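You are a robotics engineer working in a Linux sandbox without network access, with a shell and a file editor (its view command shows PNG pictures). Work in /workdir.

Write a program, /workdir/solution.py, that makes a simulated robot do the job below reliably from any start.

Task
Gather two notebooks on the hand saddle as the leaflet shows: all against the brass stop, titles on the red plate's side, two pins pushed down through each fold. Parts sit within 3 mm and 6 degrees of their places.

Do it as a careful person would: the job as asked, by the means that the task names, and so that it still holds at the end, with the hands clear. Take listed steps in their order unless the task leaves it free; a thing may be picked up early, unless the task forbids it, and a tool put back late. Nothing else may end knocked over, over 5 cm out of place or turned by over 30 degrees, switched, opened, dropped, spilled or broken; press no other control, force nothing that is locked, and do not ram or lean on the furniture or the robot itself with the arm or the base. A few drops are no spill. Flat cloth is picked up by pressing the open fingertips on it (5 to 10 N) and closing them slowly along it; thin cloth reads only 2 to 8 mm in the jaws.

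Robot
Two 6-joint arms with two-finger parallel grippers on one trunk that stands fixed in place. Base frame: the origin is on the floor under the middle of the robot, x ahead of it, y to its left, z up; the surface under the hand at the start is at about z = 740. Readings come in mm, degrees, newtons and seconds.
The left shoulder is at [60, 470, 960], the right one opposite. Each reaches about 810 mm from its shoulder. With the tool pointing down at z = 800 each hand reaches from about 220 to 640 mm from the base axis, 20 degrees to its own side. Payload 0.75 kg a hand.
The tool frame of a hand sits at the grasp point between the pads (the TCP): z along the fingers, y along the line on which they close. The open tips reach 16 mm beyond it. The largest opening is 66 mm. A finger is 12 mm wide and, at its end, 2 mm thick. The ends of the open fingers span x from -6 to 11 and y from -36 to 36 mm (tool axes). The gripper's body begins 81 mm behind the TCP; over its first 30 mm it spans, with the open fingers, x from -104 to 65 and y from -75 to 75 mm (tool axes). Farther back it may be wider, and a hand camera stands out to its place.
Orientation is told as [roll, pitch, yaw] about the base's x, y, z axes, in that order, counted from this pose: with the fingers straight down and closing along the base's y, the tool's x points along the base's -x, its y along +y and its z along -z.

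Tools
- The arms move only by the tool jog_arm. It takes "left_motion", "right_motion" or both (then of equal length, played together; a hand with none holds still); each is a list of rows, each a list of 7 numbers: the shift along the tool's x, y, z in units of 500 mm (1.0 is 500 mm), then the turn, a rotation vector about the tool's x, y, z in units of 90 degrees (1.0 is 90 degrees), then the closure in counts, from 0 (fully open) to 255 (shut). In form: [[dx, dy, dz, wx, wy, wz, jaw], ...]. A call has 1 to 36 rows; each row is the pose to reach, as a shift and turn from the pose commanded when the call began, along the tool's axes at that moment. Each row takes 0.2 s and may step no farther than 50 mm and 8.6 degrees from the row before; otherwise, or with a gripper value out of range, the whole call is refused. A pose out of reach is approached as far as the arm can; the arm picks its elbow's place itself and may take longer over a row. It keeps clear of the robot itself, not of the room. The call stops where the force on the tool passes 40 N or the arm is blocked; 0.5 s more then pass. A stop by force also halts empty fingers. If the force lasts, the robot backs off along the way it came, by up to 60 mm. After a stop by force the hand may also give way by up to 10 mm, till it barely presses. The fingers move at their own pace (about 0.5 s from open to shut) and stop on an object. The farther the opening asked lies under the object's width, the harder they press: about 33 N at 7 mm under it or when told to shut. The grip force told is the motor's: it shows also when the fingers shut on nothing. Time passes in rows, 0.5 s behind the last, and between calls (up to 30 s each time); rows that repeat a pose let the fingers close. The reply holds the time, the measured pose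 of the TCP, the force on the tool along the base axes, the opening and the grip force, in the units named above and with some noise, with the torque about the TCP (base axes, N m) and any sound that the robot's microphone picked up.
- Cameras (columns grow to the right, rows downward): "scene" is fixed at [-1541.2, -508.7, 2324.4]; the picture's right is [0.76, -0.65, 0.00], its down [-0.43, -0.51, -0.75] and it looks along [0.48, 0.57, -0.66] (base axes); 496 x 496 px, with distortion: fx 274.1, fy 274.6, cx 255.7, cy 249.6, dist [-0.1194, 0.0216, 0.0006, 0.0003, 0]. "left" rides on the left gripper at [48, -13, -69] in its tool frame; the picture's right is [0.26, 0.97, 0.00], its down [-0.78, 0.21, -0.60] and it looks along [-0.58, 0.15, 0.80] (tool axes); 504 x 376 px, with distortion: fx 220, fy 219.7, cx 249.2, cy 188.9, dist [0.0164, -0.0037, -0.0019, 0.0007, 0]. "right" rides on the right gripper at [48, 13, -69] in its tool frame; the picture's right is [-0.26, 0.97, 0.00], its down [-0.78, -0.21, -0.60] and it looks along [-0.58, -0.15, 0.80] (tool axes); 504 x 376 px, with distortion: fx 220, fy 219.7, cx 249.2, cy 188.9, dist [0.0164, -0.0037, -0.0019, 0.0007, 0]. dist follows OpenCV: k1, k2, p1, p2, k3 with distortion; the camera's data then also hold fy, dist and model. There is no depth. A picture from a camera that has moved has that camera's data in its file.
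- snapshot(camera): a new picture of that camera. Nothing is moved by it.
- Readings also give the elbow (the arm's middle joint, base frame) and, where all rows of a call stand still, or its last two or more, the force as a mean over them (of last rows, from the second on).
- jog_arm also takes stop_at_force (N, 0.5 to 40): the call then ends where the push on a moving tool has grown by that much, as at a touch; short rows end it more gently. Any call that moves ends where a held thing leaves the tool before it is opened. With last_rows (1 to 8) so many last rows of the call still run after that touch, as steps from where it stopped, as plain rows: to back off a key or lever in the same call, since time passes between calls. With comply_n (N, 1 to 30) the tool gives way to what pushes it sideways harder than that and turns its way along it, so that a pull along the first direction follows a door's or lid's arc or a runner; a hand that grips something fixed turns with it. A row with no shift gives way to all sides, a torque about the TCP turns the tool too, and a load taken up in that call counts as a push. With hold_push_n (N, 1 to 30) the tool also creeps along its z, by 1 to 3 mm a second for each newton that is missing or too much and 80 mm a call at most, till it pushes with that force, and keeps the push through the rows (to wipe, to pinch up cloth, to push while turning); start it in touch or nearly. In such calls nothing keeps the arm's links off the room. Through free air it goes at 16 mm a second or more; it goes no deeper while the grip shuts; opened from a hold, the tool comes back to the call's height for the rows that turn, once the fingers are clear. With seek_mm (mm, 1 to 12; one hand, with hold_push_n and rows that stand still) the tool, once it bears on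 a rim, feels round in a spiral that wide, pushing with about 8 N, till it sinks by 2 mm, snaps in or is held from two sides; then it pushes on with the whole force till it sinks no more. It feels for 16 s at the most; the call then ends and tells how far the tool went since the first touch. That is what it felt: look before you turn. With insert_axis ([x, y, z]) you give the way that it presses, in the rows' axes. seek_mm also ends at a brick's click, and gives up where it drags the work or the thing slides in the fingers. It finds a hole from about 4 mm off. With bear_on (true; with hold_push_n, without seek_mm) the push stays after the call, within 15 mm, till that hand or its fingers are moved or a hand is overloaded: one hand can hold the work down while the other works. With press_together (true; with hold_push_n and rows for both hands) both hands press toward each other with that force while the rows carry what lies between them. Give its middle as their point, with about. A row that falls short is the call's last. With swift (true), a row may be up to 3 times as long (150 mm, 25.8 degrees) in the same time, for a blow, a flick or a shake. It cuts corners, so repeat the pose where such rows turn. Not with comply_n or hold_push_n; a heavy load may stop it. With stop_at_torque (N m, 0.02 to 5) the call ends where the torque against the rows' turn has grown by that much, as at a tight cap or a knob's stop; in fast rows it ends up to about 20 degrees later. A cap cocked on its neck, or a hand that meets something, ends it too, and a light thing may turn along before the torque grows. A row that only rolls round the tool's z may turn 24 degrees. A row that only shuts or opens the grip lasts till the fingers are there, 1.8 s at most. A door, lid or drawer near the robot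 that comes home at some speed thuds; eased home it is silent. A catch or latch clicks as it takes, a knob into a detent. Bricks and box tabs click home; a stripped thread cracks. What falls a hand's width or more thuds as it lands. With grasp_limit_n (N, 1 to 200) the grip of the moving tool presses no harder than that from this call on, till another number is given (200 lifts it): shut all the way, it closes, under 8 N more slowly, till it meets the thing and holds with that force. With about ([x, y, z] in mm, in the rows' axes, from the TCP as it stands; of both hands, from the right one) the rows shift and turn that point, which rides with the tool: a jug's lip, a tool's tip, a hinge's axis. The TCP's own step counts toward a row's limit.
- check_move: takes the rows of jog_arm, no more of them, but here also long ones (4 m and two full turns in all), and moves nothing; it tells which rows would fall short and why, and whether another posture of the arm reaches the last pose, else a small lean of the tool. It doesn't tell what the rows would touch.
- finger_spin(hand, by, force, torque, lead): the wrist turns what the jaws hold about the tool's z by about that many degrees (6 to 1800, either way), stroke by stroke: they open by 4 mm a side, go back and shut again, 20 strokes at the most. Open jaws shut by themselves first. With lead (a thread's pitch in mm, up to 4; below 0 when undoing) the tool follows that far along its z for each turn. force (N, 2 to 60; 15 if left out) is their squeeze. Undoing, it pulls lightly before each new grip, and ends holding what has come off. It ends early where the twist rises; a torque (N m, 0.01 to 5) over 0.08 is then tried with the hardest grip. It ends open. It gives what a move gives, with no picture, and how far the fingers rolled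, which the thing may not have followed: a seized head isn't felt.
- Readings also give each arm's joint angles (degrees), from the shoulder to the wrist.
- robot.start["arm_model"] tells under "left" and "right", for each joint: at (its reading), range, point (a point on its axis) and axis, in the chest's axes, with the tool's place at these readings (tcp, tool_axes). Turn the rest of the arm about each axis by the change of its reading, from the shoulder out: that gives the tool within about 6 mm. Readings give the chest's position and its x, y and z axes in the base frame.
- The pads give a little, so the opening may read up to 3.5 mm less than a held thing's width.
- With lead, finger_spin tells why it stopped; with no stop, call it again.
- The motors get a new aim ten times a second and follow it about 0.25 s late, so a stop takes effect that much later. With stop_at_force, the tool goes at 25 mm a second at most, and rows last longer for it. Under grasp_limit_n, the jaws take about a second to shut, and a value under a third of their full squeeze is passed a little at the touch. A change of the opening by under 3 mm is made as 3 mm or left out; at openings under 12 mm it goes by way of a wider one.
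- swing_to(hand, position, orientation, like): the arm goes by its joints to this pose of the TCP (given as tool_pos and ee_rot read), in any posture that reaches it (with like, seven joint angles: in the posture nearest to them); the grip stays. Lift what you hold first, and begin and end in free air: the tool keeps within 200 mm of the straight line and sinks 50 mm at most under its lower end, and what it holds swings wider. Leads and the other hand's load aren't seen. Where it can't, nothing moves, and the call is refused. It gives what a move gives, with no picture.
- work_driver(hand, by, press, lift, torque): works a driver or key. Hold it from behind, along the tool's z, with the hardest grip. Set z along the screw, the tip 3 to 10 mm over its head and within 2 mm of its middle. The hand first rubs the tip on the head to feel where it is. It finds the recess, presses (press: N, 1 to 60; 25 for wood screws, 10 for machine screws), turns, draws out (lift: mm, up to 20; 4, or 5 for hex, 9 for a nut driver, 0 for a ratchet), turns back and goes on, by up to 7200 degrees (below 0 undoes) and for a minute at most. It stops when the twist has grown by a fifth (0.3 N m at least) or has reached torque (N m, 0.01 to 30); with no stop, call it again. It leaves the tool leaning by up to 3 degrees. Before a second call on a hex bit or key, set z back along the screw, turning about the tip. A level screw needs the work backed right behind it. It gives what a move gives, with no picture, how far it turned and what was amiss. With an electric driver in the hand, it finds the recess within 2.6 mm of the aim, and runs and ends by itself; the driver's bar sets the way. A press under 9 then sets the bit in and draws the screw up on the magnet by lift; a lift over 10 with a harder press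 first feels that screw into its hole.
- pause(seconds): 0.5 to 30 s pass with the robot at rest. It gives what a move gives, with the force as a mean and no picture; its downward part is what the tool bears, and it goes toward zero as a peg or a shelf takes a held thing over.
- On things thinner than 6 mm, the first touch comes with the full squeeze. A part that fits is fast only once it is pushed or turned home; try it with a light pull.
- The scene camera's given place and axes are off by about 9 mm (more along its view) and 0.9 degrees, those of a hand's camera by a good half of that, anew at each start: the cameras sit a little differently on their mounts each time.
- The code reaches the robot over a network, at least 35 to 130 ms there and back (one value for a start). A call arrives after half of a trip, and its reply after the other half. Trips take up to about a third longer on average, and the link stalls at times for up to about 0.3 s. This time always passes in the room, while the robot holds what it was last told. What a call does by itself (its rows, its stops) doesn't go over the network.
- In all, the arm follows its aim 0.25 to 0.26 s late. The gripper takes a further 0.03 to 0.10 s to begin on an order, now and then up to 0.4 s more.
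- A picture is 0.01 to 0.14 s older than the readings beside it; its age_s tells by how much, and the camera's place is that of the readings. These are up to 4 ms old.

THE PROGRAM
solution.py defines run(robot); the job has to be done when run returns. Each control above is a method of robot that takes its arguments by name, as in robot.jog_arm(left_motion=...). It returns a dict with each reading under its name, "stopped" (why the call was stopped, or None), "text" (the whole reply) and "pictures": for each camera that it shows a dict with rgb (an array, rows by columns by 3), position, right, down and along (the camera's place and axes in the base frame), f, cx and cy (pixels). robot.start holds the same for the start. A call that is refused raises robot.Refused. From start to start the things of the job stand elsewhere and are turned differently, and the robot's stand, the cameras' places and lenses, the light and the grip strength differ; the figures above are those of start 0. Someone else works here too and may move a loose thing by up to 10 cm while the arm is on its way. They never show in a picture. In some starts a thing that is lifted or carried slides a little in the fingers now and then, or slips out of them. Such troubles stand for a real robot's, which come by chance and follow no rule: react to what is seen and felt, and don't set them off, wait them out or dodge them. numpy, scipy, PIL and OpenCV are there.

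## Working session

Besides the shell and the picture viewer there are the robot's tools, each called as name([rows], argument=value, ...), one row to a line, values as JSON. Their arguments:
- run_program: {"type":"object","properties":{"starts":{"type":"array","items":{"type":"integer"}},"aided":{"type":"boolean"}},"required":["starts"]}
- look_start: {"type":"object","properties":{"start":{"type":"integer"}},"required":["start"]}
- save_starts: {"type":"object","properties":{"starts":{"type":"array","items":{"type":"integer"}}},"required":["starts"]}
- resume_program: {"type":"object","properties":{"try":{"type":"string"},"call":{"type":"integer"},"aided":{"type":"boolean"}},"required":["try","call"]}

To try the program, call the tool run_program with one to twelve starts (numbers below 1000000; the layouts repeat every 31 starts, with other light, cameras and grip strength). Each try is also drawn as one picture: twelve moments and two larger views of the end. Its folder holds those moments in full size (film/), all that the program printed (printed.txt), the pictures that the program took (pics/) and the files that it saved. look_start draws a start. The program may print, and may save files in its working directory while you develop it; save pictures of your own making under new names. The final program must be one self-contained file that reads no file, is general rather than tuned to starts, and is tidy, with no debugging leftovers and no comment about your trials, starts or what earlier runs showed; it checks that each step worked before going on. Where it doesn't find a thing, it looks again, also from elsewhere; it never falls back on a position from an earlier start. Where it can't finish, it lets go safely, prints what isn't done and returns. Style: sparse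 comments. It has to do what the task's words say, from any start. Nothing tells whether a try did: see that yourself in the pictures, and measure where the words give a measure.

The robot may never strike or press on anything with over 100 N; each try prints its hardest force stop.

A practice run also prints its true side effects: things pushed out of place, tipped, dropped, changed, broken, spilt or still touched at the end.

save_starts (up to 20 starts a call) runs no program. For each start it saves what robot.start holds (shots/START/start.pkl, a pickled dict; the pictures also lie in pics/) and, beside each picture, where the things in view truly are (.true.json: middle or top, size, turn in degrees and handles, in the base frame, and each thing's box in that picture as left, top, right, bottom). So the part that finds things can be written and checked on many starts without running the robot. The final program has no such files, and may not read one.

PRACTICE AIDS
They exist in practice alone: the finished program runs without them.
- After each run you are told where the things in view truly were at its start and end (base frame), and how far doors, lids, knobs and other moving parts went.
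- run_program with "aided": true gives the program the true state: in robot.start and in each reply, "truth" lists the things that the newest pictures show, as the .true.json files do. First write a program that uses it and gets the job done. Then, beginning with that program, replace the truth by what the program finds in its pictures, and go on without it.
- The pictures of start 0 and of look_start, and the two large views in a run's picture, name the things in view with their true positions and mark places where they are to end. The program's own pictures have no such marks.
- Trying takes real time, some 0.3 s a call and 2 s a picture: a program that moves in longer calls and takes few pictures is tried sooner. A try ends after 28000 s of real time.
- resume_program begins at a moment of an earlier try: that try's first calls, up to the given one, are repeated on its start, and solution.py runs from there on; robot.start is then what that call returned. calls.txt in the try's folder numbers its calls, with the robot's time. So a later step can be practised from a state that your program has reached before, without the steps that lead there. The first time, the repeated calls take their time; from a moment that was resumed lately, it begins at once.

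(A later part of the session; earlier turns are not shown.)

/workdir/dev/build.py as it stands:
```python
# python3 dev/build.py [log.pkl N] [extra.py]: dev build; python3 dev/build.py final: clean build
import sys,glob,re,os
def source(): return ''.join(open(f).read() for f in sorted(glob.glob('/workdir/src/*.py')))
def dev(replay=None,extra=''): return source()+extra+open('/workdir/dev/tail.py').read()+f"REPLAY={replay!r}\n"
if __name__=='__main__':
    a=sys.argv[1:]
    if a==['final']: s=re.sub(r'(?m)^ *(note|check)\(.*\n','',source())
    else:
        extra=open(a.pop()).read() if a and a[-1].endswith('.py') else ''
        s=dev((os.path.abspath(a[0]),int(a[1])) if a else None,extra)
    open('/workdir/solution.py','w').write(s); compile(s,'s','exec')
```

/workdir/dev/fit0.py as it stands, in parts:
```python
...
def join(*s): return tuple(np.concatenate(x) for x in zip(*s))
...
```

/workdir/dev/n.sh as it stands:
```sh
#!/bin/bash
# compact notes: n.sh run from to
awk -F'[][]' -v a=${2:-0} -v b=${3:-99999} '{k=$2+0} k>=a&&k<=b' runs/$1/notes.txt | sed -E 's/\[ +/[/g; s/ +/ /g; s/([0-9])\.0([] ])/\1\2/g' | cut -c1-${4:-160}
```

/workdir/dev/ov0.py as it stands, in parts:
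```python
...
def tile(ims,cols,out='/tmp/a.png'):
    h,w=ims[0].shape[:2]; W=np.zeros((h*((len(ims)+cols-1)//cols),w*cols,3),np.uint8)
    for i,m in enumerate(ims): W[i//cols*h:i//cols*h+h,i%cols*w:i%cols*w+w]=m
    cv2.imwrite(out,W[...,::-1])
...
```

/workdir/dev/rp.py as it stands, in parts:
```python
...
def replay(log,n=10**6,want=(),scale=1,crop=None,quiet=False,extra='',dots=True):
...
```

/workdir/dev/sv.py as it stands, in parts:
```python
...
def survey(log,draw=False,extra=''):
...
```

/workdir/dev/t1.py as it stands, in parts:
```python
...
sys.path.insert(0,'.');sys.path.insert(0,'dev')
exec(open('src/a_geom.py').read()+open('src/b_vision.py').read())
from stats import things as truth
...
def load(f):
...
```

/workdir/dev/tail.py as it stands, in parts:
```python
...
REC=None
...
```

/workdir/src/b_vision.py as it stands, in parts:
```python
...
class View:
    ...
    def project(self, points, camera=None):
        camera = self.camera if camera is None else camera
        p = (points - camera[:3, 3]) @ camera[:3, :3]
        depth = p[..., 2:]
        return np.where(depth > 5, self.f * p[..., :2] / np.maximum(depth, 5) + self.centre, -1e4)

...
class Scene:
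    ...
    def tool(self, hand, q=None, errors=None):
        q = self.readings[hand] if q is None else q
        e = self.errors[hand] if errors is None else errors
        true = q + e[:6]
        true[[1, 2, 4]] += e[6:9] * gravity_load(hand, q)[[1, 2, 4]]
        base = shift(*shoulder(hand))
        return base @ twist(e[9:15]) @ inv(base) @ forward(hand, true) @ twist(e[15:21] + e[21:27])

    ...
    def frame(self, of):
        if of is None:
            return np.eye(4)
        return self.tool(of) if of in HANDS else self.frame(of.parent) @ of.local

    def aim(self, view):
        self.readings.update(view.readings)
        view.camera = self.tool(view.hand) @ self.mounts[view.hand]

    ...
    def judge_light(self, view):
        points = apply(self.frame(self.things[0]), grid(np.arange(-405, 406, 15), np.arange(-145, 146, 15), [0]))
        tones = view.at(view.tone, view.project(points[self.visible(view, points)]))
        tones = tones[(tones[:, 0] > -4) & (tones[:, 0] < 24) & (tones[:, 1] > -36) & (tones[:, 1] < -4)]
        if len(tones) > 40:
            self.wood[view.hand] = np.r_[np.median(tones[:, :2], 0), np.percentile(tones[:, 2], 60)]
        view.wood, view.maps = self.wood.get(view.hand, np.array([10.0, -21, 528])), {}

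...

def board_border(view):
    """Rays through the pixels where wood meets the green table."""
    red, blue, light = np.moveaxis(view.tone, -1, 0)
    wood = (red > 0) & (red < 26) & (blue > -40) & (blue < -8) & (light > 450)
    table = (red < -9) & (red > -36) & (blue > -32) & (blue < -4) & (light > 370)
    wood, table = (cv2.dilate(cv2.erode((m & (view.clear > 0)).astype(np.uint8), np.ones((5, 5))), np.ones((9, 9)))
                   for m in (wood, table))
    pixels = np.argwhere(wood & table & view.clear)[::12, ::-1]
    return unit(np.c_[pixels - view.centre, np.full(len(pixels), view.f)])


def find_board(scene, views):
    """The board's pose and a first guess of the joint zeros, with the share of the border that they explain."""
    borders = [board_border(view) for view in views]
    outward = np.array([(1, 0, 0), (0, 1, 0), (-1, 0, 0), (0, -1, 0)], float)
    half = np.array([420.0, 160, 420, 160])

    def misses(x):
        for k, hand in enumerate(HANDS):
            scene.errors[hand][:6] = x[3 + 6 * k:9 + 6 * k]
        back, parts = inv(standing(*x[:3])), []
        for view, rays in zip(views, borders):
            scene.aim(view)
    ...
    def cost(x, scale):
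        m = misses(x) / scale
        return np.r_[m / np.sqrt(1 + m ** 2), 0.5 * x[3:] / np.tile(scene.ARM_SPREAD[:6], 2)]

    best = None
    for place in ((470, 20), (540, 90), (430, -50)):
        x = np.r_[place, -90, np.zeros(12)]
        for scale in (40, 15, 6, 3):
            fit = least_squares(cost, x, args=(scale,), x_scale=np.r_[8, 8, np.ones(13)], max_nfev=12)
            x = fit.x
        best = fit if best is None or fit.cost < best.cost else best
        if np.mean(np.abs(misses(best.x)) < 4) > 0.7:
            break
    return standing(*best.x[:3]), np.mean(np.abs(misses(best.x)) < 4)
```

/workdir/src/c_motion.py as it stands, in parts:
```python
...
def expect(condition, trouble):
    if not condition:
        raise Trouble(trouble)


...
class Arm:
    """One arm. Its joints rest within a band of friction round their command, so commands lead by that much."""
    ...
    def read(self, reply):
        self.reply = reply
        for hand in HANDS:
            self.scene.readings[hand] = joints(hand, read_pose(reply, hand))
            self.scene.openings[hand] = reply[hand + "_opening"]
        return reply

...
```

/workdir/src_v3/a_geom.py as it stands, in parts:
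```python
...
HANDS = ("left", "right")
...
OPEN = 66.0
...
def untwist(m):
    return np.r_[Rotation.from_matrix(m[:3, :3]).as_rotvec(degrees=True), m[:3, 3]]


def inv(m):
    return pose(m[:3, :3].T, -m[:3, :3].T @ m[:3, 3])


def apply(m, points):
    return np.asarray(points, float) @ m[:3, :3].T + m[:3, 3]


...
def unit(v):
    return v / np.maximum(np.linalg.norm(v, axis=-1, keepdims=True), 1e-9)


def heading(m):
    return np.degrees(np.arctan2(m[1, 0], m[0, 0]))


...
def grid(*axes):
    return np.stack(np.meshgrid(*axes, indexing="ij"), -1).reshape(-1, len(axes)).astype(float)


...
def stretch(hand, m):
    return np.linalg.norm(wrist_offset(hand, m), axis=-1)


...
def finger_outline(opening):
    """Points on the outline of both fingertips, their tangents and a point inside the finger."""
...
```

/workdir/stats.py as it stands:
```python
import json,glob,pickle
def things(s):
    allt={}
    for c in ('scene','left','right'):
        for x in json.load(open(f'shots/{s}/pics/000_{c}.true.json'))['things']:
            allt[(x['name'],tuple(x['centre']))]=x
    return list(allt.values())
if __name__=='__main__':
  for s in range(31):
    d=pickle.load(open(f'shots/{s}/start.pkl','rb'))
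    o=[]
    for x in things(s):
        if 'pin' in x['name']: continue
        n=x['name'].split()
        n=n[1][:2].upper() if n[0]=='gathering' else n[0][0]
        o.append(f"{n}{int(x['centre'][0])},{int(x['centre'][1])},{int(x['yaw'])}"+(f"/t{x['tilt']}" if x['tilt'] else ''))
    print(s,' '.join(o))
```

```bash
cd /workdir; cp -r src src_v4; python3 - <<'EOF'
import re
s=open('src/b_vision.py').read()
old=s[s.index('def board_border'):s.index('def find_board')]
new='''def board_border(view):
    """Rays through the pixels where bright wood meets the green table."""
    red, blue, light = np.moveaxis(view.tone, -1, 0)
    wood = (red > 0) & (red < 26) & (blue > -40) & (blue < -8) & (light > 450)
    table = (red < -9) & (red > -36) & (blue > -32) & (blue < -4) & (light > 370)
    wood, table = (cv2.dilate(light * cv2.erode((m & (view.clear > 0)).astype(np.uint8), np.ones((5, 5))), np.ones((9, 9)))
                   for m in (wood, table))
    pixels = np.argwhere((table > 0) & (wood > table + 15) & (view.clear > 0))[::12, ::-1]
    return unit(np.c_[pixels - view.centre, np.full(len(pixels), view.f)])


'''
s=s.replace(old,new)
open('src/b_vision.py','w').write(s)
EOF
cat > /tmp/b.py <<'EOF'
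import sys; sys.path[:0]=['/workdir','/workdir/dev']
from sv import *
ex='''
_fb=find_board
def find_board(sc,v):
    r=_fb(sc,v); print('share',round(r[1],2),[len(board_border(x)) for x in v],end=' '); return r
'''
for f in sys.argv[1:]: survey(f,extra=ex)
EOF
ls -d runs/*start{3,7,8,1}/log.pkl; OMP_NUM_THREADS=1 python3 /tmp/b.py runs/028*/log.pkl runs/027_start2/log.pkl $(ls runs/*start{3,7,8}/log.pkl)
```

```text
runs/020_start1/log.pkl
runs/020_start7/log.pkl
runs/020_start8/log.pkl
runs/024_start3/log.pkl
runs/028_start1/log.pkl
share 0.79 [172, 208, 136, 60, 76, 76, 126, 53] 1 w0.0(4;0) s1.5(3;0) w1.6(5;0) w1.6(3;0) y1.5(6;0) y1.5(3;0) b1.6(2;-0) b1.6(5;0) t1.5(4;-0) p1.5(3;0) r1.5(4) r1.5(2) r1.4(4) r1.4(2) [3.7, 1.9, 1.6]
share 0.88 [198, 181, 201, 96, 112, 79, 110, 98] 2 w0.0(7;-0) s1.6(7;-0) w1.6(7;-0) w1.4(7;-1) y1.5(6;-0) y1.5(8;-1) b1.6(5;-1) b1.5(8;-0) t1.6(7;-1) p1.4(7;-1) r1.5(7) r1.5(7) r1.4(8) r1.4(6) [5.4, 2.5, 3.5]
share 0.82 [166, 122, 187, 81, 94, 64, 200, 125] 4 w0.0(4;-0) s1.6(4;-1) w1.6(2;-0) w1.6(5;0) y1.6(3;-0) y1.6(5;-0) b1.6(3;-0) b1.6(5;-0) t1.4(4;-0) p1.3(5;-0) r1.5(4) r1.5(4) r1.5(6) r1.5(5) [3.9, 1.9, 2.0]
share 0.6 [172, 189, 159, 160, 79, 35, 75, 109] 5 w0.0(25;-2) s1.3(27;-2) w1.6(16;-2) w1.2(42;-0) y1.6(25;-1) y1.4(29;-2) b1.6(19;-2) b1.0(37;-1) t1.5(19;-2) p1.0(47;-1) r1.2(25) r1.2(23) r1.1(24) r1.1(22) [3.3, 1.5, 0.3]
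share 0.88 [198, 181, 201, 96, 112, 79, 107, 97] 2 w0.0(7;-0) s1.6(7;-0) w1.6(7;-0) w1.4(7;-0) y1.5(6;-0) y1.5(8;-1) b1.6(5;-1) b1.5(8;-0) t1.6(7;-1) p1.4(7;-1) r1.5(6) r1.5(6) r1.5(8) r1.4(6) [5.4, 2.5, 3.5]
share 0.87 [155, 132, 187, 50, 116, 66, 201, 56] 7 w0.0(2;-0) s1.6(3;-0) w1.7(2;-0) w1.6(2;0) y1.6(3;-0) y1.6(2;-0) b1.7(2;0) b1.6(2;-0) t1.6(4;-0) p1.4(3;0) r1.5(2) r1.5(5) r1.4(4) r1.4(3) [4.8, 2.9, 1.6]
share 0.86 [218, 194, 169, 163, 129, 60, 120, 146] 8 w0.0(4;-0) s1.5(5;-0) w1.7(5;-0) w1.6(3;0) y1.7(3;-0) y1.5(5;-0) b1.7(3;-1) b1.5(5;-0) t1.4(5;-1) p1.5(3;-0) r1.5(3) r1.5(4) r1.5(2) r1.4(4) [3.3, 2.3, 1.9]
share 0.79 [153, 131, 135, 42, 129, 79, 207, 80] 3 w0.0(3;0) s1.5(4;0) w1.6(5;0) w1.6(3;-0) y1.6(3;-0) y1.5(5;-1) b1.6(2;0) b1.6(5;-0) t1.4(3;-0) p1.3(4;1) r1.5(3) r1.5(3) r1.5(4) r1.4(4) [6.1, 1.4, 2.0]
```

```bash
cd /workdir; cat > /tmp/b.py <<'EOF'
import sys; sys.path[:0]=['/workdir','/workdir/dev']
from sv import *
import numpy as np, cv2
ex='''
_fm=fit_mount
def fit_mount(v,g):
    r=_fm(v,g); print('mount',untwist(inv(g)@r[0]),round(r[1],2)); return r
_fb=find_board
def find_board(sc,v):
    r=_fb(sc,v); print('share',round(r[1],2),r[0][:2,3],heading(r[0]),sc.errors['left'][:6],sc.errors['right'][:6]); 
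    ims=[]
    for x in v:
        sc.aim(x); im=(x.image*(0.6+0.4*x.clear[...,None])).astype(np.uint8); b=board_border(x)
        for a in b[:,:2]/b[:,2:]*x.f+x.centre: cv2.circle(im,tuple(a.astype(int)),2,(255,0,0),-1)
        P=np.r_[grid(np.arange(-420,421,10),(-160,160),[0]),grid((-420,420),np.arange(-160,161,10),[0])]
        for a in x.project(apply(r[0],P)): cv2.circle(im,tuple(a.astype(int)),1,(0,0,255),-1)
        p=finger_outline(OPEN)[0]
        for a in x.project(p,sc.mounts[x.hand]): cv2.circle(im,tuple(a.astype(int)),1,(0,255,0),-1)
        ims.append(np.ascontiguousarray(im[::-1,::-1]))
    from ov0 import tile
    tile(ims,3)
    return r
'''
for f in sys.argv[1:]: survey(f,extra=ex)
EOF
OMP_NUM_THREADS=1 python3 /tmp/b.py runs/028_start5/log.pkl; head -c 900 runs/028_start5/pics/000_right.json
```

```text
mount [ 0.2  0.2  0.1 -0.3 -0.6 -1.0] 1.0
mount [ 0.2  0.0  0.2  2.5 -2.1 -5.1] 1.0
share 0.6 [469.1  32.4] -90.06139414792571 [ 0.4  0.3 -0.3  3.9  1.5 -1.6] [-2.4  4.7  4.6  0.0 -0.5 -0.4]
5 w0.0(25;-2) s1.3(27;-2) w1.6(16;-2) w1.2(42;-0) y1.6(25;-1) y1.4(29;-2) b1.6(19;-2) b1.0(37;-1) t1.5(19;-2) p1.0(47;-1) r1.2(25) r1.2(23) r1.1(24) r1.1(22) [3.3, 1.5, 0.3]
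{"position": [268.4, -146.6, 1175.2], "right": [0.2498, 0.9682, -0.0097], "down": [0.781, -0.1956, 0.5932], "along": [0.5725, -0.1558, -0.805], "f": 220.0, "cx": 249.2, "cy": 188.9, "fy": 219.7, "dist": [0.0164, -0.0037, -0.0019, 0.0007, 0], "model": "radial", "age_s": 0.015}
```

View /tmp/a.png

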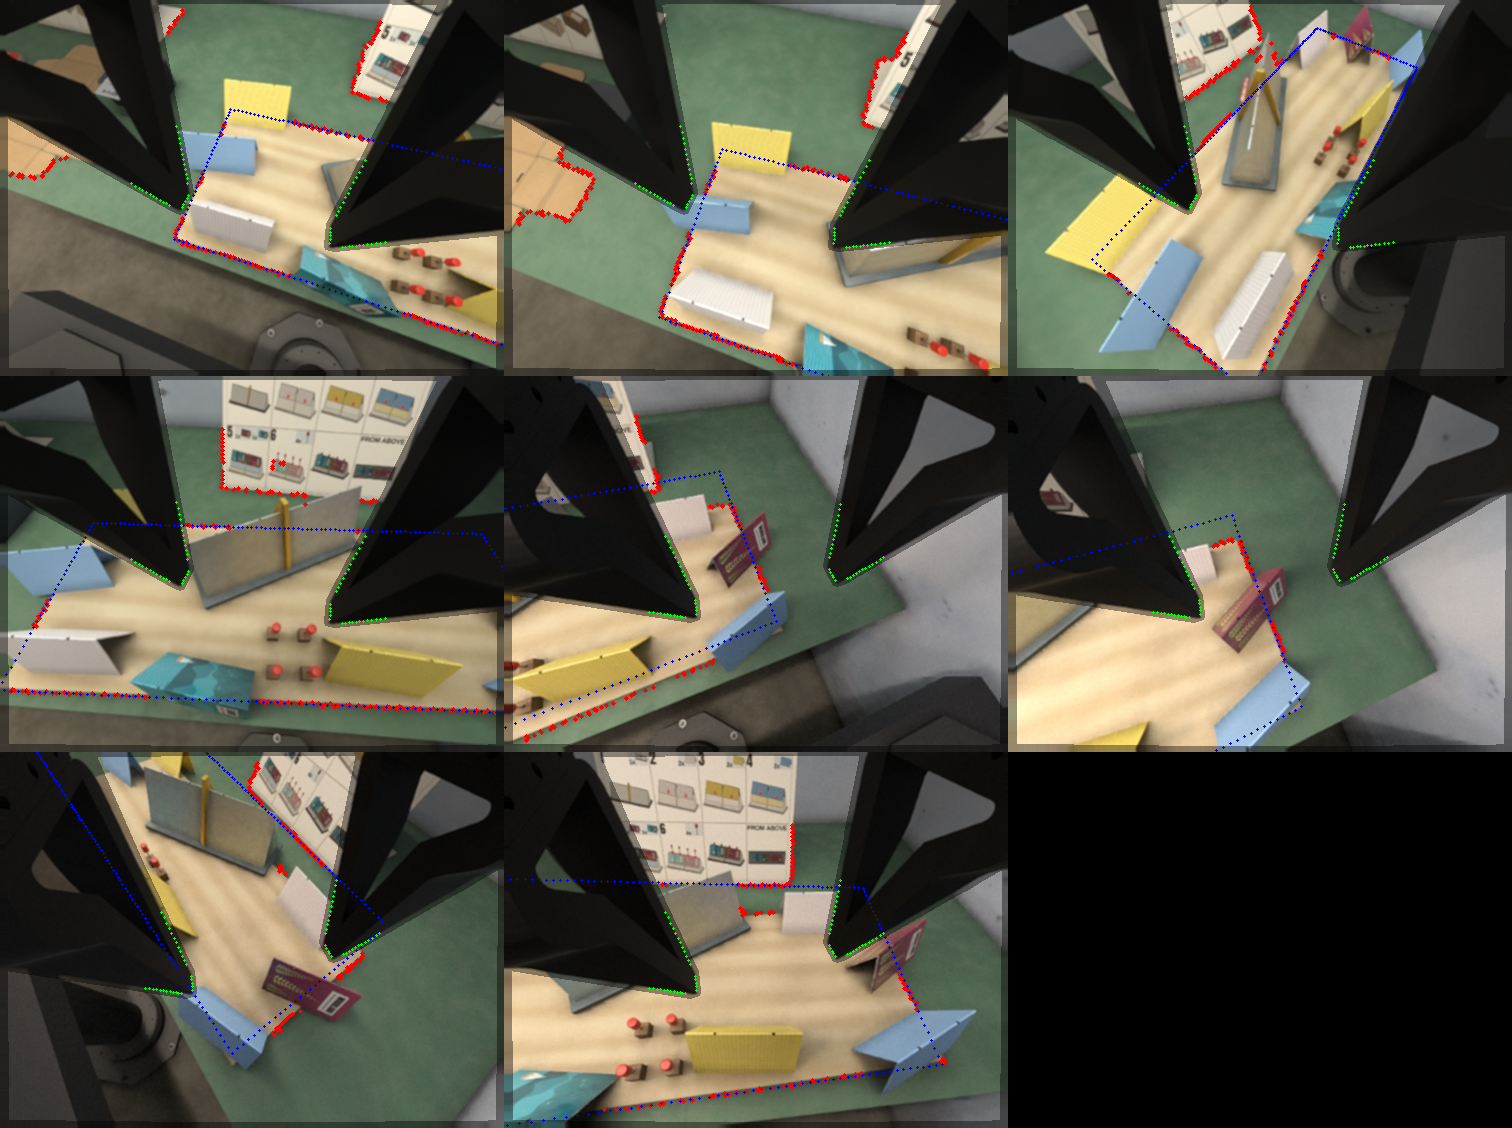

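```bash
cd /workdir; python3 - <<'EOF'
s=open('src/b_vision.py').read()
old=s[s.index('def board_border'):s.index('    outward = np.array')]
new='''def wooden(tones):
    return (tones[..., 0] > -4) & (tones[..., 0] < 26) & (tones[..., 1] > -40) & (tones[..., 1] < -6) & (tones[..., 2] > 450)


def board_border(view, hue):
    """Rays through the pixels where bright wood of this hue meets the green table."""
    red, blue, light = np.moveaxis(view.tone, -1, 0)
    wood = wooden(view.tone) & (np.abs(red - hue[0]) < 7) & (blue - hue[1] < 6.5) & (blue - hue[1] > -12)
    table = (red < -9) & (red > -36) & (blue > -32) & (blue < -4) & (light > 370)
    wood, table = (cv2.dilate(light * cv2.erode((m & (view.clear > 0)).astype(np.uint8), np.ones((5, 5))), np.ones((9, 9)))
                   for m in (wood, table))
    pixels = np.argwhere((table > 0) & (wood > table + 15) & (view.clear > 0))[::12, ::-1]
    return unit(np.c_[pixels - view.centre, np.full(len(pixels), view.f)])


def find_board(scene, views):
    """The board's pose and a first guess of the joint zeros, with the share of the border that they explain."""
    hues = {}
    for hand in HANDS:
        tones = np.concatenate([view.tone[wooden(view.tone) & (view.clear > 0)] for view in views if view.hand == hand])
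        expect(len(tones) > 1000, "the board is not in sight")
        hues[hand] = np.median(tones[tones[:, 2] > np.median(tones[:, 2])], 0)
    borders = [board_border(view, hues[view.hand]) for view in views]
'''
s=s.replace(old,new)
s=s.replace("return np.r_[m / np.sqrt(1 + m ** 2), 0.5 * x[3:] / np.tile(scene.ARM_SPREAD[:6], 2)]","return np.r_[m / np.sqrt(1 + m ** 2), 1.5 * x[3:] / np.tile(scene.ARM_SPREAD[:6], 2)]")
s=s.replace("if np.mean(np.abs(misses(best.x)) < 4) > 0.7:","if np.mean(np.abs(misses(best.x)) < 4) > 0.8:")
s=s.replace("        tones = tones[(tones[:, 0] > -4) & (tones[:, 0] < 24) & (tones[:, 1] > -36) & (tones[:, 1] < -4)]\n","        tones = tones[wooden(tones)]\n")
open('src/b_vision.py','w').write(s)
EOF
cat > /tmp/b.py <<'EOF'
import sys; sys.path[:0]=['/workdir','/workdir/dev']
from sv import *
ex='''
_fb=find_board
def find_board(sc,v):
    r=_fb(sc,v); print('share',round(r[1],2),end=' '); return r
'''
for f in sys.argv[1:]: survey(f,extra=ex)
EOF
OMP_NUM_THREADS=1 python3 /tmp/b.py runs/028*/log.pkl  $(ls runs/*start{3,7,8}/log.pkl) | cut -c1-150
```

```text
share 0.96 1 w0.0(4;0) s1.5(4;0) w1.6(5;0) w1.6(3;0) y1.5(6;0) y1.5(4;0) b1.6(2;-0) b1.6(5;0) t1.5(5;-0) p1.5(3;-0) r1.5(4) r1.5(3) r1.4(3) r1.4(3) [3
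share 0.99 2 w0.0(6;-0) s1.6(6;-0) w1.6(6;-0) w1.4(6;-1) y1.5(5;-0) y1.5(7;-1) b1.6(4;-1) b1.5(7;-0) t1.6(6;-1) p1.4(6;-1) r1.5(5) r1.5(6) r1.5(6) r1.
share 1.0 4 w0.0(4;-0) s1.6(5;-1) w1.6(3;-0) w1.5(5;0) y1.6(3;-0) y1.6(5;-0) b1.6(3;-0) b1.6(5;-0) t1.4(4;-0) p1.3(6;-0) r1.5(7) r1.5(5) r1.5(6) r1.5(
share 1.0 5 w0.0(2;-0) s1.5(3;0) w1.6(4;-0) w1.5(2;-1) y1.6(6;1) y1.6(3;0) b1.5(3;0) b1.3(2;0) t1.6(3;-0) p1.4(2;1) r1.5(6) r1.5(4) r1.5(6) r1.4(6) [3
share 1.0 7 w0.0(1;-0) s1.6(2;-0) w1.7(2;-0) w1.6(2;0) y1.6(2;-0) y1.6(1;-0) b1.7(2;0) b1.6(1;-0) t1.6(2;-0) p1.4(2;0) r1.5(2) r1.5(2) r1.4(4) r1.4(3)
share 0.96 8 w0.0(3;-0) s1.5(3;-0) w1.7(3;-0) w1.6(3;0) y1.7(2;-0) y1.5(5;-1) b1.7(2;-0) b1.5(3;-0) t1.4(3;-0) p1.5(2;-0) r1.5(2) r1.5(1) r1.5(3) r1.4
share 0.97 3 w0.0(2;0) s1.6(3;0) w1.6(4;0) w1.6(2;-0) y1.6(2;-0) y1.6(4;-1) b1.6(1;0) b1.6(3;-0) t1.4(2;-0) p1.3(3;1) r1.5(2) r1.5(2) r1.4(3) r1.4(3) 
```

```bash
cd /workdir; n=$(grep -m1 'pin plan' runs/028_start1/notes.txt | sed -E 's/\[([0-9]+)\].*/\1/'); dev/n.sh 028_start1 $n 99999 135 | sed -E 's/ rpy/ /; s/ F\[.*//' | grep -v 'pick red' | head -90
```

```text
[326] left teal sup0.96/48 S0.76/147 est[-75.2 -0.2 97.6] [0.3 0 0.1] true[-75.7 -0.4 96] y0 t0
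[326] pin plan 39 left 0.3 along26 across16 off39 cam+1
[336] grip 11.5 [0.1 -0.5 0.7]
[338] held red sup0.82/17 S0.72/115 est[27.2 227.3 68.3] [-2 -1.3 74.5] true[28.8 227.3 69] y-17 t1
[345] near 10 tip [-2.4 -0.4 6.9] 0.3
[349] near 9 tip [0.2 0.3 5.9] 0.0
[352] near 9 tip [-0.2 0.2 4.7] 0.9
[355] sunk 9 tip [0.9 1.5 -3.6] 4.6
[355] MISS
[358] near 9 tip [1.8 1.5 1.3] -0.7
[364] near 9 tip [0.2 0.1 2.3] 0.4
[369] near 10 tip [0 -0.5 3.8] 1.8
[372] sunk 9 tip [1.2 1 -7.9] 3.3
[376] in 0 tip [-1.2 -1.6 -41.4] 8.7
[379] done red sup1.00/24 S0.81/85 est[39.3 0.2 125.3] [0.3 0.2 0] true[39.6 0.8 127] y8 t2
[380] pin plan -39 right 0.7 along-17 across31 off-39 cam-1
[388] grip 11.5 [-0.3 -0.3 1.3]
[390] held red sup1.00/19 S0.70/77 est[76.5 214 69.5] [5.7 -1.7 74.7] true[74.2 215.1 70] y-16 t4
[397] near 7 tip [-1 -4.6 9.1] 1.4
[404] near 7 tip [0.6 -2.3 10] -1.5
[411] near 7 tip [-0 -2.7 9.9] -2.0
[418] near 7 tip [0.6 -1.9 8.5] -0.9
[421] near 7 tip [1 -2.9 8.5] -1.7
[429] sunk 7 tip [1.7 -1.3 -1.8] 9.9
[429] MISS
[432] near 7 tip [-0.9 -4.2 4.4] 1.7
[438] near 7 tip [0 -1.8 5.6] -2.2
[445] near 7 tip [0.7 -2.6 1.3] -0.1
[448] near 7 tip [0.2 -1.4 3.3] 0.2
[451] sunk 5 tip [-2.9 -6 -15.9] 0.1
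[451] MISS
[454] near 7 tip [1 -1.9 4] -0.2
[461] near 7 tip [-1.5 0 -1.6] -1.5
[468] near 7 tip [2 -0.3 3.8] 0.1
[471] near 7 tip [0.1 -1.5 3.9] 0.3
[474] sunk 5 tip [-1 1.2 -13.1] 2.9
[478] in 1 tip [1.3 -4.9 -42.6] 10.5
[481] done red sup1.00/26 S0.97/34 est[-38.1 0.4 126.1] [-0.1 0.3 -0] true[-38.3 -0.1 127] y-51 t2
[482] pin plan 109 left 0 along15 across13 off109 cam+1
[494] grip 11.5 [-0.3 0.4 -1]
[496] held red sup1.00/16 S0.78/126 est[9.9 172.8 69.6] [-3.3 -2.5 74.7] true[12.1 172.7 70] y-12 t2
[503] near 7 tip [-2 -1.1 8.8] 0.0
[509] near 5 tip [0.3 0 6.3] -2.1
[513] near 6 tip [0.5 -0.2 8.3] 0.3
[516] near 7 tip [-0.3 -0.4 6.5] -0.7
[519] sunk 6 tip [1.6 0.4 -9.3] 1.7
[523] in 0 tip [-0.6 -0.9 -41.6] 9.5
[526] done red sup1.00/22 S0.85/135 est[109.5 0.1 124.4] [-0 0.1 -0] true[109.9 0.6 127] y13 t3
[527] pin plan -109 right 0.2 along-10 across28 off-109 cam-1
[535] grip 11.5 [-0.1 0.5 -0]
[537] held red sup1.00/18 S0.74/125 est[60.1 163.4 66.1] [5 -3.4 74.7] true[58.6 164.4 67] y-15 t5
[544] near 6 tip [0.1 -1.9 6.4] 2.1
[547] sunk 6 tip [-1 -5.3 -5.4] 3.4
[547] MISS
[550] near 6 tip [2.2 -1.8 7.3] 1.6
[557] near 5 tip [1.4 -1.8 11] -1.2
[560] near 5 tip [0.2 -2.1 6.9] -0.9
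[564] near 6 tip [0.8 -2.1 7.2] -2.0
[567] near 6 tip [0.4 -2.1 7.9] 0.8
[572] sunk 3 tip [-1.6 -0.2 -14] -2.4
[576] in 1 tip [-1.2 -5.5 -42.6] 12.4
[579] done red sup1.00/24 S0.77/48 est[-108.9 -1.1 127.4] [-0.6 -0.2 0] true[-108.9 -0.8 127] y-41 t1
[583] cpu 44
```

```bash
cd /workdir; cp -r src /tmp/src_now; cp src_v4/*.py src/; cat > /tmp/t.py <<'EOF'
import sys; sys.path[:0]=['/workdir','/workdir/dev']
from rp import replay
ex='''
_st=Arm.step
def st(self,change,moved):
    q=self.q.copy(); a=apply(self.tool@self.held.local,(0,0,-60)) if self.held else 0; r=_st(self,change,moved); n=len(REC.log)
    if self.held and (397<n<430 or 550<n<570):
        S=inv(self.scene.frame(self.scene.things[1]))[:3,:3]
        f=lambda v:' '.join(f'{x:5.2f}' for x in v)
        want=S@(apply(self.scene.tool(self.hand,q+change)@self.held.local,(0,0,-60))-a)
        print(n,f(change),'|',f(self.q-q),'|',want,S@(apply(self.tool@self.held.local,(0,0,-60))-a),round(stretch(self.hand,self.tool)))
    return r
Arm.step=st
'''
replay('runs/028_start1/log.pkl',575,quiet=True,extra=ex)
EOF
OMP_NUM_THREADS=1 python3 /tmp/t.py; cp /tmp/src_now/*.py src/
```

```text
398  0.23  0.00  0.19  0.06  0.48 -0.07 |  0.22 -0.37 -0.17 -0.69  0.86  0.76 | [ 1.4  3.7 -2.3] [-0.9  2.3  3.7] 575
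399  0.21  0.44  0.12  0.10 -0.14 -0.14 |  0.01  1.17 -0.26 -0.06 -0.11  0.01 | [ 2.3  1.5 -5.6] [  0.0  -0.3 -11.3] 576
400  0.21 -0.52  0.00  0.12  0.29 -0.13 |  0.20 -0.54 -0.30 -0.13  0.53  0.12 | [2.3 1.8 5.4] [1.6 1.1 7.3] 576
401  0.06  0.00  0.25  0.09 -0.18 -0.14 |  0.02 -0.02  0.48 -0.05 -0.36 -0.07 | [ 0.7  0.7 -1.4] [-0.3  0.4 -2.5] 575
402  0.05  0.00 -0.10  0.12  0.05 -0.11 |  0.09  0.04 -0.74 -0.09  0.69  0.18 | [1.0 0.2 0.7] [0.8 0.1 3.5] 577
405  0.00  0.00  0.39  0.13 -0.05 -0.14 |  0.04 -0.33  0.55  0.01 -0.45 -0.02 | [-0.2  1.5 -2.7] [0.4 0.3 0.7] 576
406  0.00  0.19  0.18  0.00  0.08 -0.12 |  0.02  0.85 -0.58 -0.28  0.61  0.09 | [-0.6  1.1 -3.6] [-1.2  0.5 -6.8] 577
407  0.00  0.00 -0.48  0.21  0.55 -0.11 | -0.02 -0.10 -0.54  0.25  0.36 -0.12 | [0.7 0.6 2.4] [ 1.1 -0.5  4.3] 578
408  0.00  0.00  0.12  0.00  0.17 -0.11 | -0.01  0.08 -0.56 -0.21  0.67  0.05 | [-0.6  1.0 -1.2] [-1.0  0.0  1.8] 579
409  0.00  0.00  0.42  0.27 -0.24 -0.11 | -0.01 -0.07  0.15  0.02 -0.17 -0.03 | [ 0.6  1.1 -2.5] [ 0.0 -0.2  0.1] 579
412  0.06  0.00  0.37  0.14  0.00 -0.11 |  0.15 -0.21  0.24  0.02 -0.08  0.23 | [ 0.5  1.9 -2.6] [1.5 1.2 0.9] 580
413 -0.07  0.18  0.21  0.07  0.00 -0.16 | -0.04  0.86  0.12  0.14 -0.06 -0.23 | [-1.0  0.7 -3.6] [ -0.6   1.1 -10.6] 579
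414 -0.07 -0.61  0.00  0.07  0.13 -0.13 | -0.38 -0.56  0.20  0.30  0.09 -0.38 | [-0.4 -0.4  6.7] [-3.2 -1.0  4.9] 579
415  0.20  0.00 -0.26  0.13  0.09 -0.09 |  0.18 -0.02 -0.06  0.11  0.19 -0.06 | [2.8 0.5 1.7] [2.1 1.6 0.3] 579
416  0.00  0.00 -0.20  0.06 -0.09 -0.09 |  0.04 -0.04 -0.37 -0.10 -0.10  0.09 | [ 0.7 -1.0  1.6] [ 0.9 -1.7  3.2] 580
419  0.00  0.00  0.23  0.10  0.00 -0.11 | -0.00 -0.30  0.62  0.07 -0.37 -0.06 | [-0.1  1.0 -1.6] [-0.1  0.7 -0.2] 580
422  0.00  0.00  0.14  0.10  0.37 -0.09 |  0.01 -0.02 -0.50 -0.03  0.91  0.08 | [-0.5  2.0 -1.7] [-0.7  1.5  2.0] 581
423  0.00  0.21  0.16  0.10 -0.10 -0.10 |  0.04  0.65  0.10 -0.04  0.14  0.12 | [ 0.1  0.6 -3.4] [-0.4  1.7 -8.4] 581
424  0.00 -0.35 -0.11  0.00 -0.11 -0.12 | -0.02 -0.17 -0.18 -0.18 -0.57 -0.02 | [ 0.5 -1.2  4.9] [ 0.5 -3.4  4.2] 581
425  0.05  0.00 -0.19  0.12  0.65 -0.09 |  0.07  0.05 -0.02  0.23  0.60 -0.20 | [0.1 2.2 0.2] [ 0.5  2.9 -1.5] 582
426 -0.08  0.00 -0.31  0.06  0.19 -0.07 |  0.01 -0.07  0.01 -0.02  0.15  0.02 | [-0.4 -0.7  1.9] [-0.3  0.5  0.4] 581
551 -0.13  0.00  0.00  0.00  0.33  0.00 | -0.11 -0.27  0.38 -0.10  0.29 -0.05 | [-1.8  0.8 -0.5] [-2.5  1.9 -0.1] 569
552  0.00  0.00  0.07  0.05 -0.34  0.05 | -0.04  0.04 -0.09  0.49 -0.34 -0.10 | [ 0.6 -1.0  0.1] [ 2.2 -1.1  0.8] 569
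553 -0.09  0.00  0.14 -0.10  0.00  0.00 | -0.14  0.05 -0.50 -0.22  0.55  0.09 | [-1.5  0.1 -1.0] [-2.3 -0.7  2.0] 570
554  0.09  0.00  0.44  0.00 -0.34  0.00 |  0.03 -0.03  0.66  0.00 -0.73 -0.01 | [ 0.8  0.9 -2.5] [ 0.4 -0.0 -3.0] 569
555  0.06  0.00  0.00  0.00  0.15  0.00 |  0.13  0.02 -0.85  0.06  0.94 -0.13 | [ 0.4  0.8 -0.2] [1.5 0.8 4.1] 570
558 -0.05  0.24  0.18  0.00  0.04  0.00 |  0.00  0.40 -0.10 -0.21  0.16  0.16 | [-1.0  0.9 -4.0] [-1.0  0.3 -4.0] 571
561  0.00  0.00  0.00  0.13  0.24  0.00 |  0.03 -0.19 -0.10  0.19  0.25  0.02 | [ 0.1  1.1 -0.4] [0.9 0.8 2.4] 572
562 -0.05  0.00  0.34  0.00 -0.20  0.00 | -0.06 -0.06  0.43  0.09 -0.27 -0.20 | [-0.8  0.4 -2.0] [-0.6  0.5 -1.9] 571
565  0.00  0.00  0.00  0.00  0.30  0.00 |  0.05 -0.23  0.19 -0.14  0.21  0.08 | [-0.5  1.2 -0.5] [-0.6  1.4  0.9] 572
568  0.00  0.00  0.10  0.09  0.15  0.05 |  0.04 -0.18  0.18  0.17  0.34  0.16 | [-0.0  1.2 -0.9] [0.4 2.3 0.3] 572
569 -0.07  0.00  0.20  0.00 -0.41  0.00 | -0.08  0.08 -0.03 -0.00 -0.36  0.01 | [-0.4 -1.1 -0.7] [-0.2 -1.7 -0.2] 572
```

```bash
cd /workdir; for d in runs/01[5-9]* runs/020*; do [ -f $d/notes.txt ] && echo "$d sunk $(grep -c sunk $d/notes.txt) miss $(grep -c MISS $d/notes.txt) near $(grep -c 'near [0-9]' $d/notes.txt)"; done; python3 - <<'EOF'
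import pickle,numpy as np,sys
sys.path[:0]=['/workdir/dev']
import build
G={};exec(build.dev(),G)
L=pickle.load(open('runs/028_start1/log.pkl','rb'))['log']
np.set_printoptions(precision=2,suppress=True,floatmode='fixed')
for k in range(550,556):
    n,kw,r=L[k]
    if n=='jog_arm':
        R=np.array(kw['right_motion']); print(k+1,R[0,:3]*500,R[0,3:6]*90,R[-1,:3]*500,R[-1,3:6]*90,r['right_joint angles'],r['time'])
print(L[554][2]['text'][:700])
EOF
```

```text
runs/020_start1 sunk 0 miss 0 near 0
runs/020_start2 sunk 0 miss 0 near 0
runs/020_start3 sunk 0 miss 0 near 0
runs/020_start4 sunk 0 miss 0 near 0
runs/020_start7 sunk 4 miss 0 near 8
runs/020_start8 sunk 4 miss 0 near 9
551 [ 5.26 -5.10  8.59] [0.12 1.50 0.16] [ 4.25 -3.05  8.69] [ 0.04  1.21 -0.00] [34.9, 39.9, 0.0, 52.2, 2.8, 62.6, -1.4] 827.5
552 [0.23 0.56 0.36] [-0.14 -0.30  0.27] [-0.56  0.09 -1.06] [ 0.01 -0.30 -0.00] [34.9, 39.9, 0.0, 52.1, 3.2, 62.2, -1.5] 828.9
553 [ 2.16 -3.30  1.79] [0.12 0.36 0.20] [ 0.32 -0.61  0.45] [-0.13  0.06  0.10] [34.7, 39.9, 0.0, 51.8, 3.0, 62.6, -1.4] 830.3
554 [1.00 2.35 1.73] [-0.03  0.08 -0.18] [0.15 0.37 0.24] [ 0.05  0.06 -0.03] [34.7, 39.9, 0.0, 52.3, 3.0, 62.0, -1.4] 831.7
555 [1.43 2.25 0.46] [-0.10  0.31 -0.18] [0.35 0.17 0.39] [-0.01  0.00 -0.01] [34.9, 39.9, 0.0, 51.5, 3.0, 62.9, -1.5] 833.1
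time: 833.1
left_tool_pos: [536.7, 36.0, 991.5]
left_ee_rot: [14.4, -39.0, -97.5]
left_wrist_force: [-5.0, 2.9, -0.7]
left_wrist_torque: [0.0, -0.09, 0.03]
left_opening: 65.5
left_finger_force: 0.0
left_joint angles: [34.7, 40.3, 0.0, 51.3, 30.1, 58.7, -66.7]
left_elbow: [257.2, 334.0, 1150.1]
right_tool_pos: [567.0, -104.8, 965.0]
right_ee_rot: [2.7, -25.8, 35.0]
right_wrist_force: [-4.4, -2.8, -1.2]
right_wrist_torque: [-0.11, 0.09, 0.02]
right_opening: 11.5
right_finger_force: 32.8
right_joint angles: [34.9, 39.9, 0.0, 51.5, 3.0, 62.9, -1.5]
right_elbow: [255.1, -334.0, 1151.9]
right joints allow a turn about the tool's z of: [170.0, -170.0]
chest position: [-0.0, 0.0, 960.0]
chest axes: 
```

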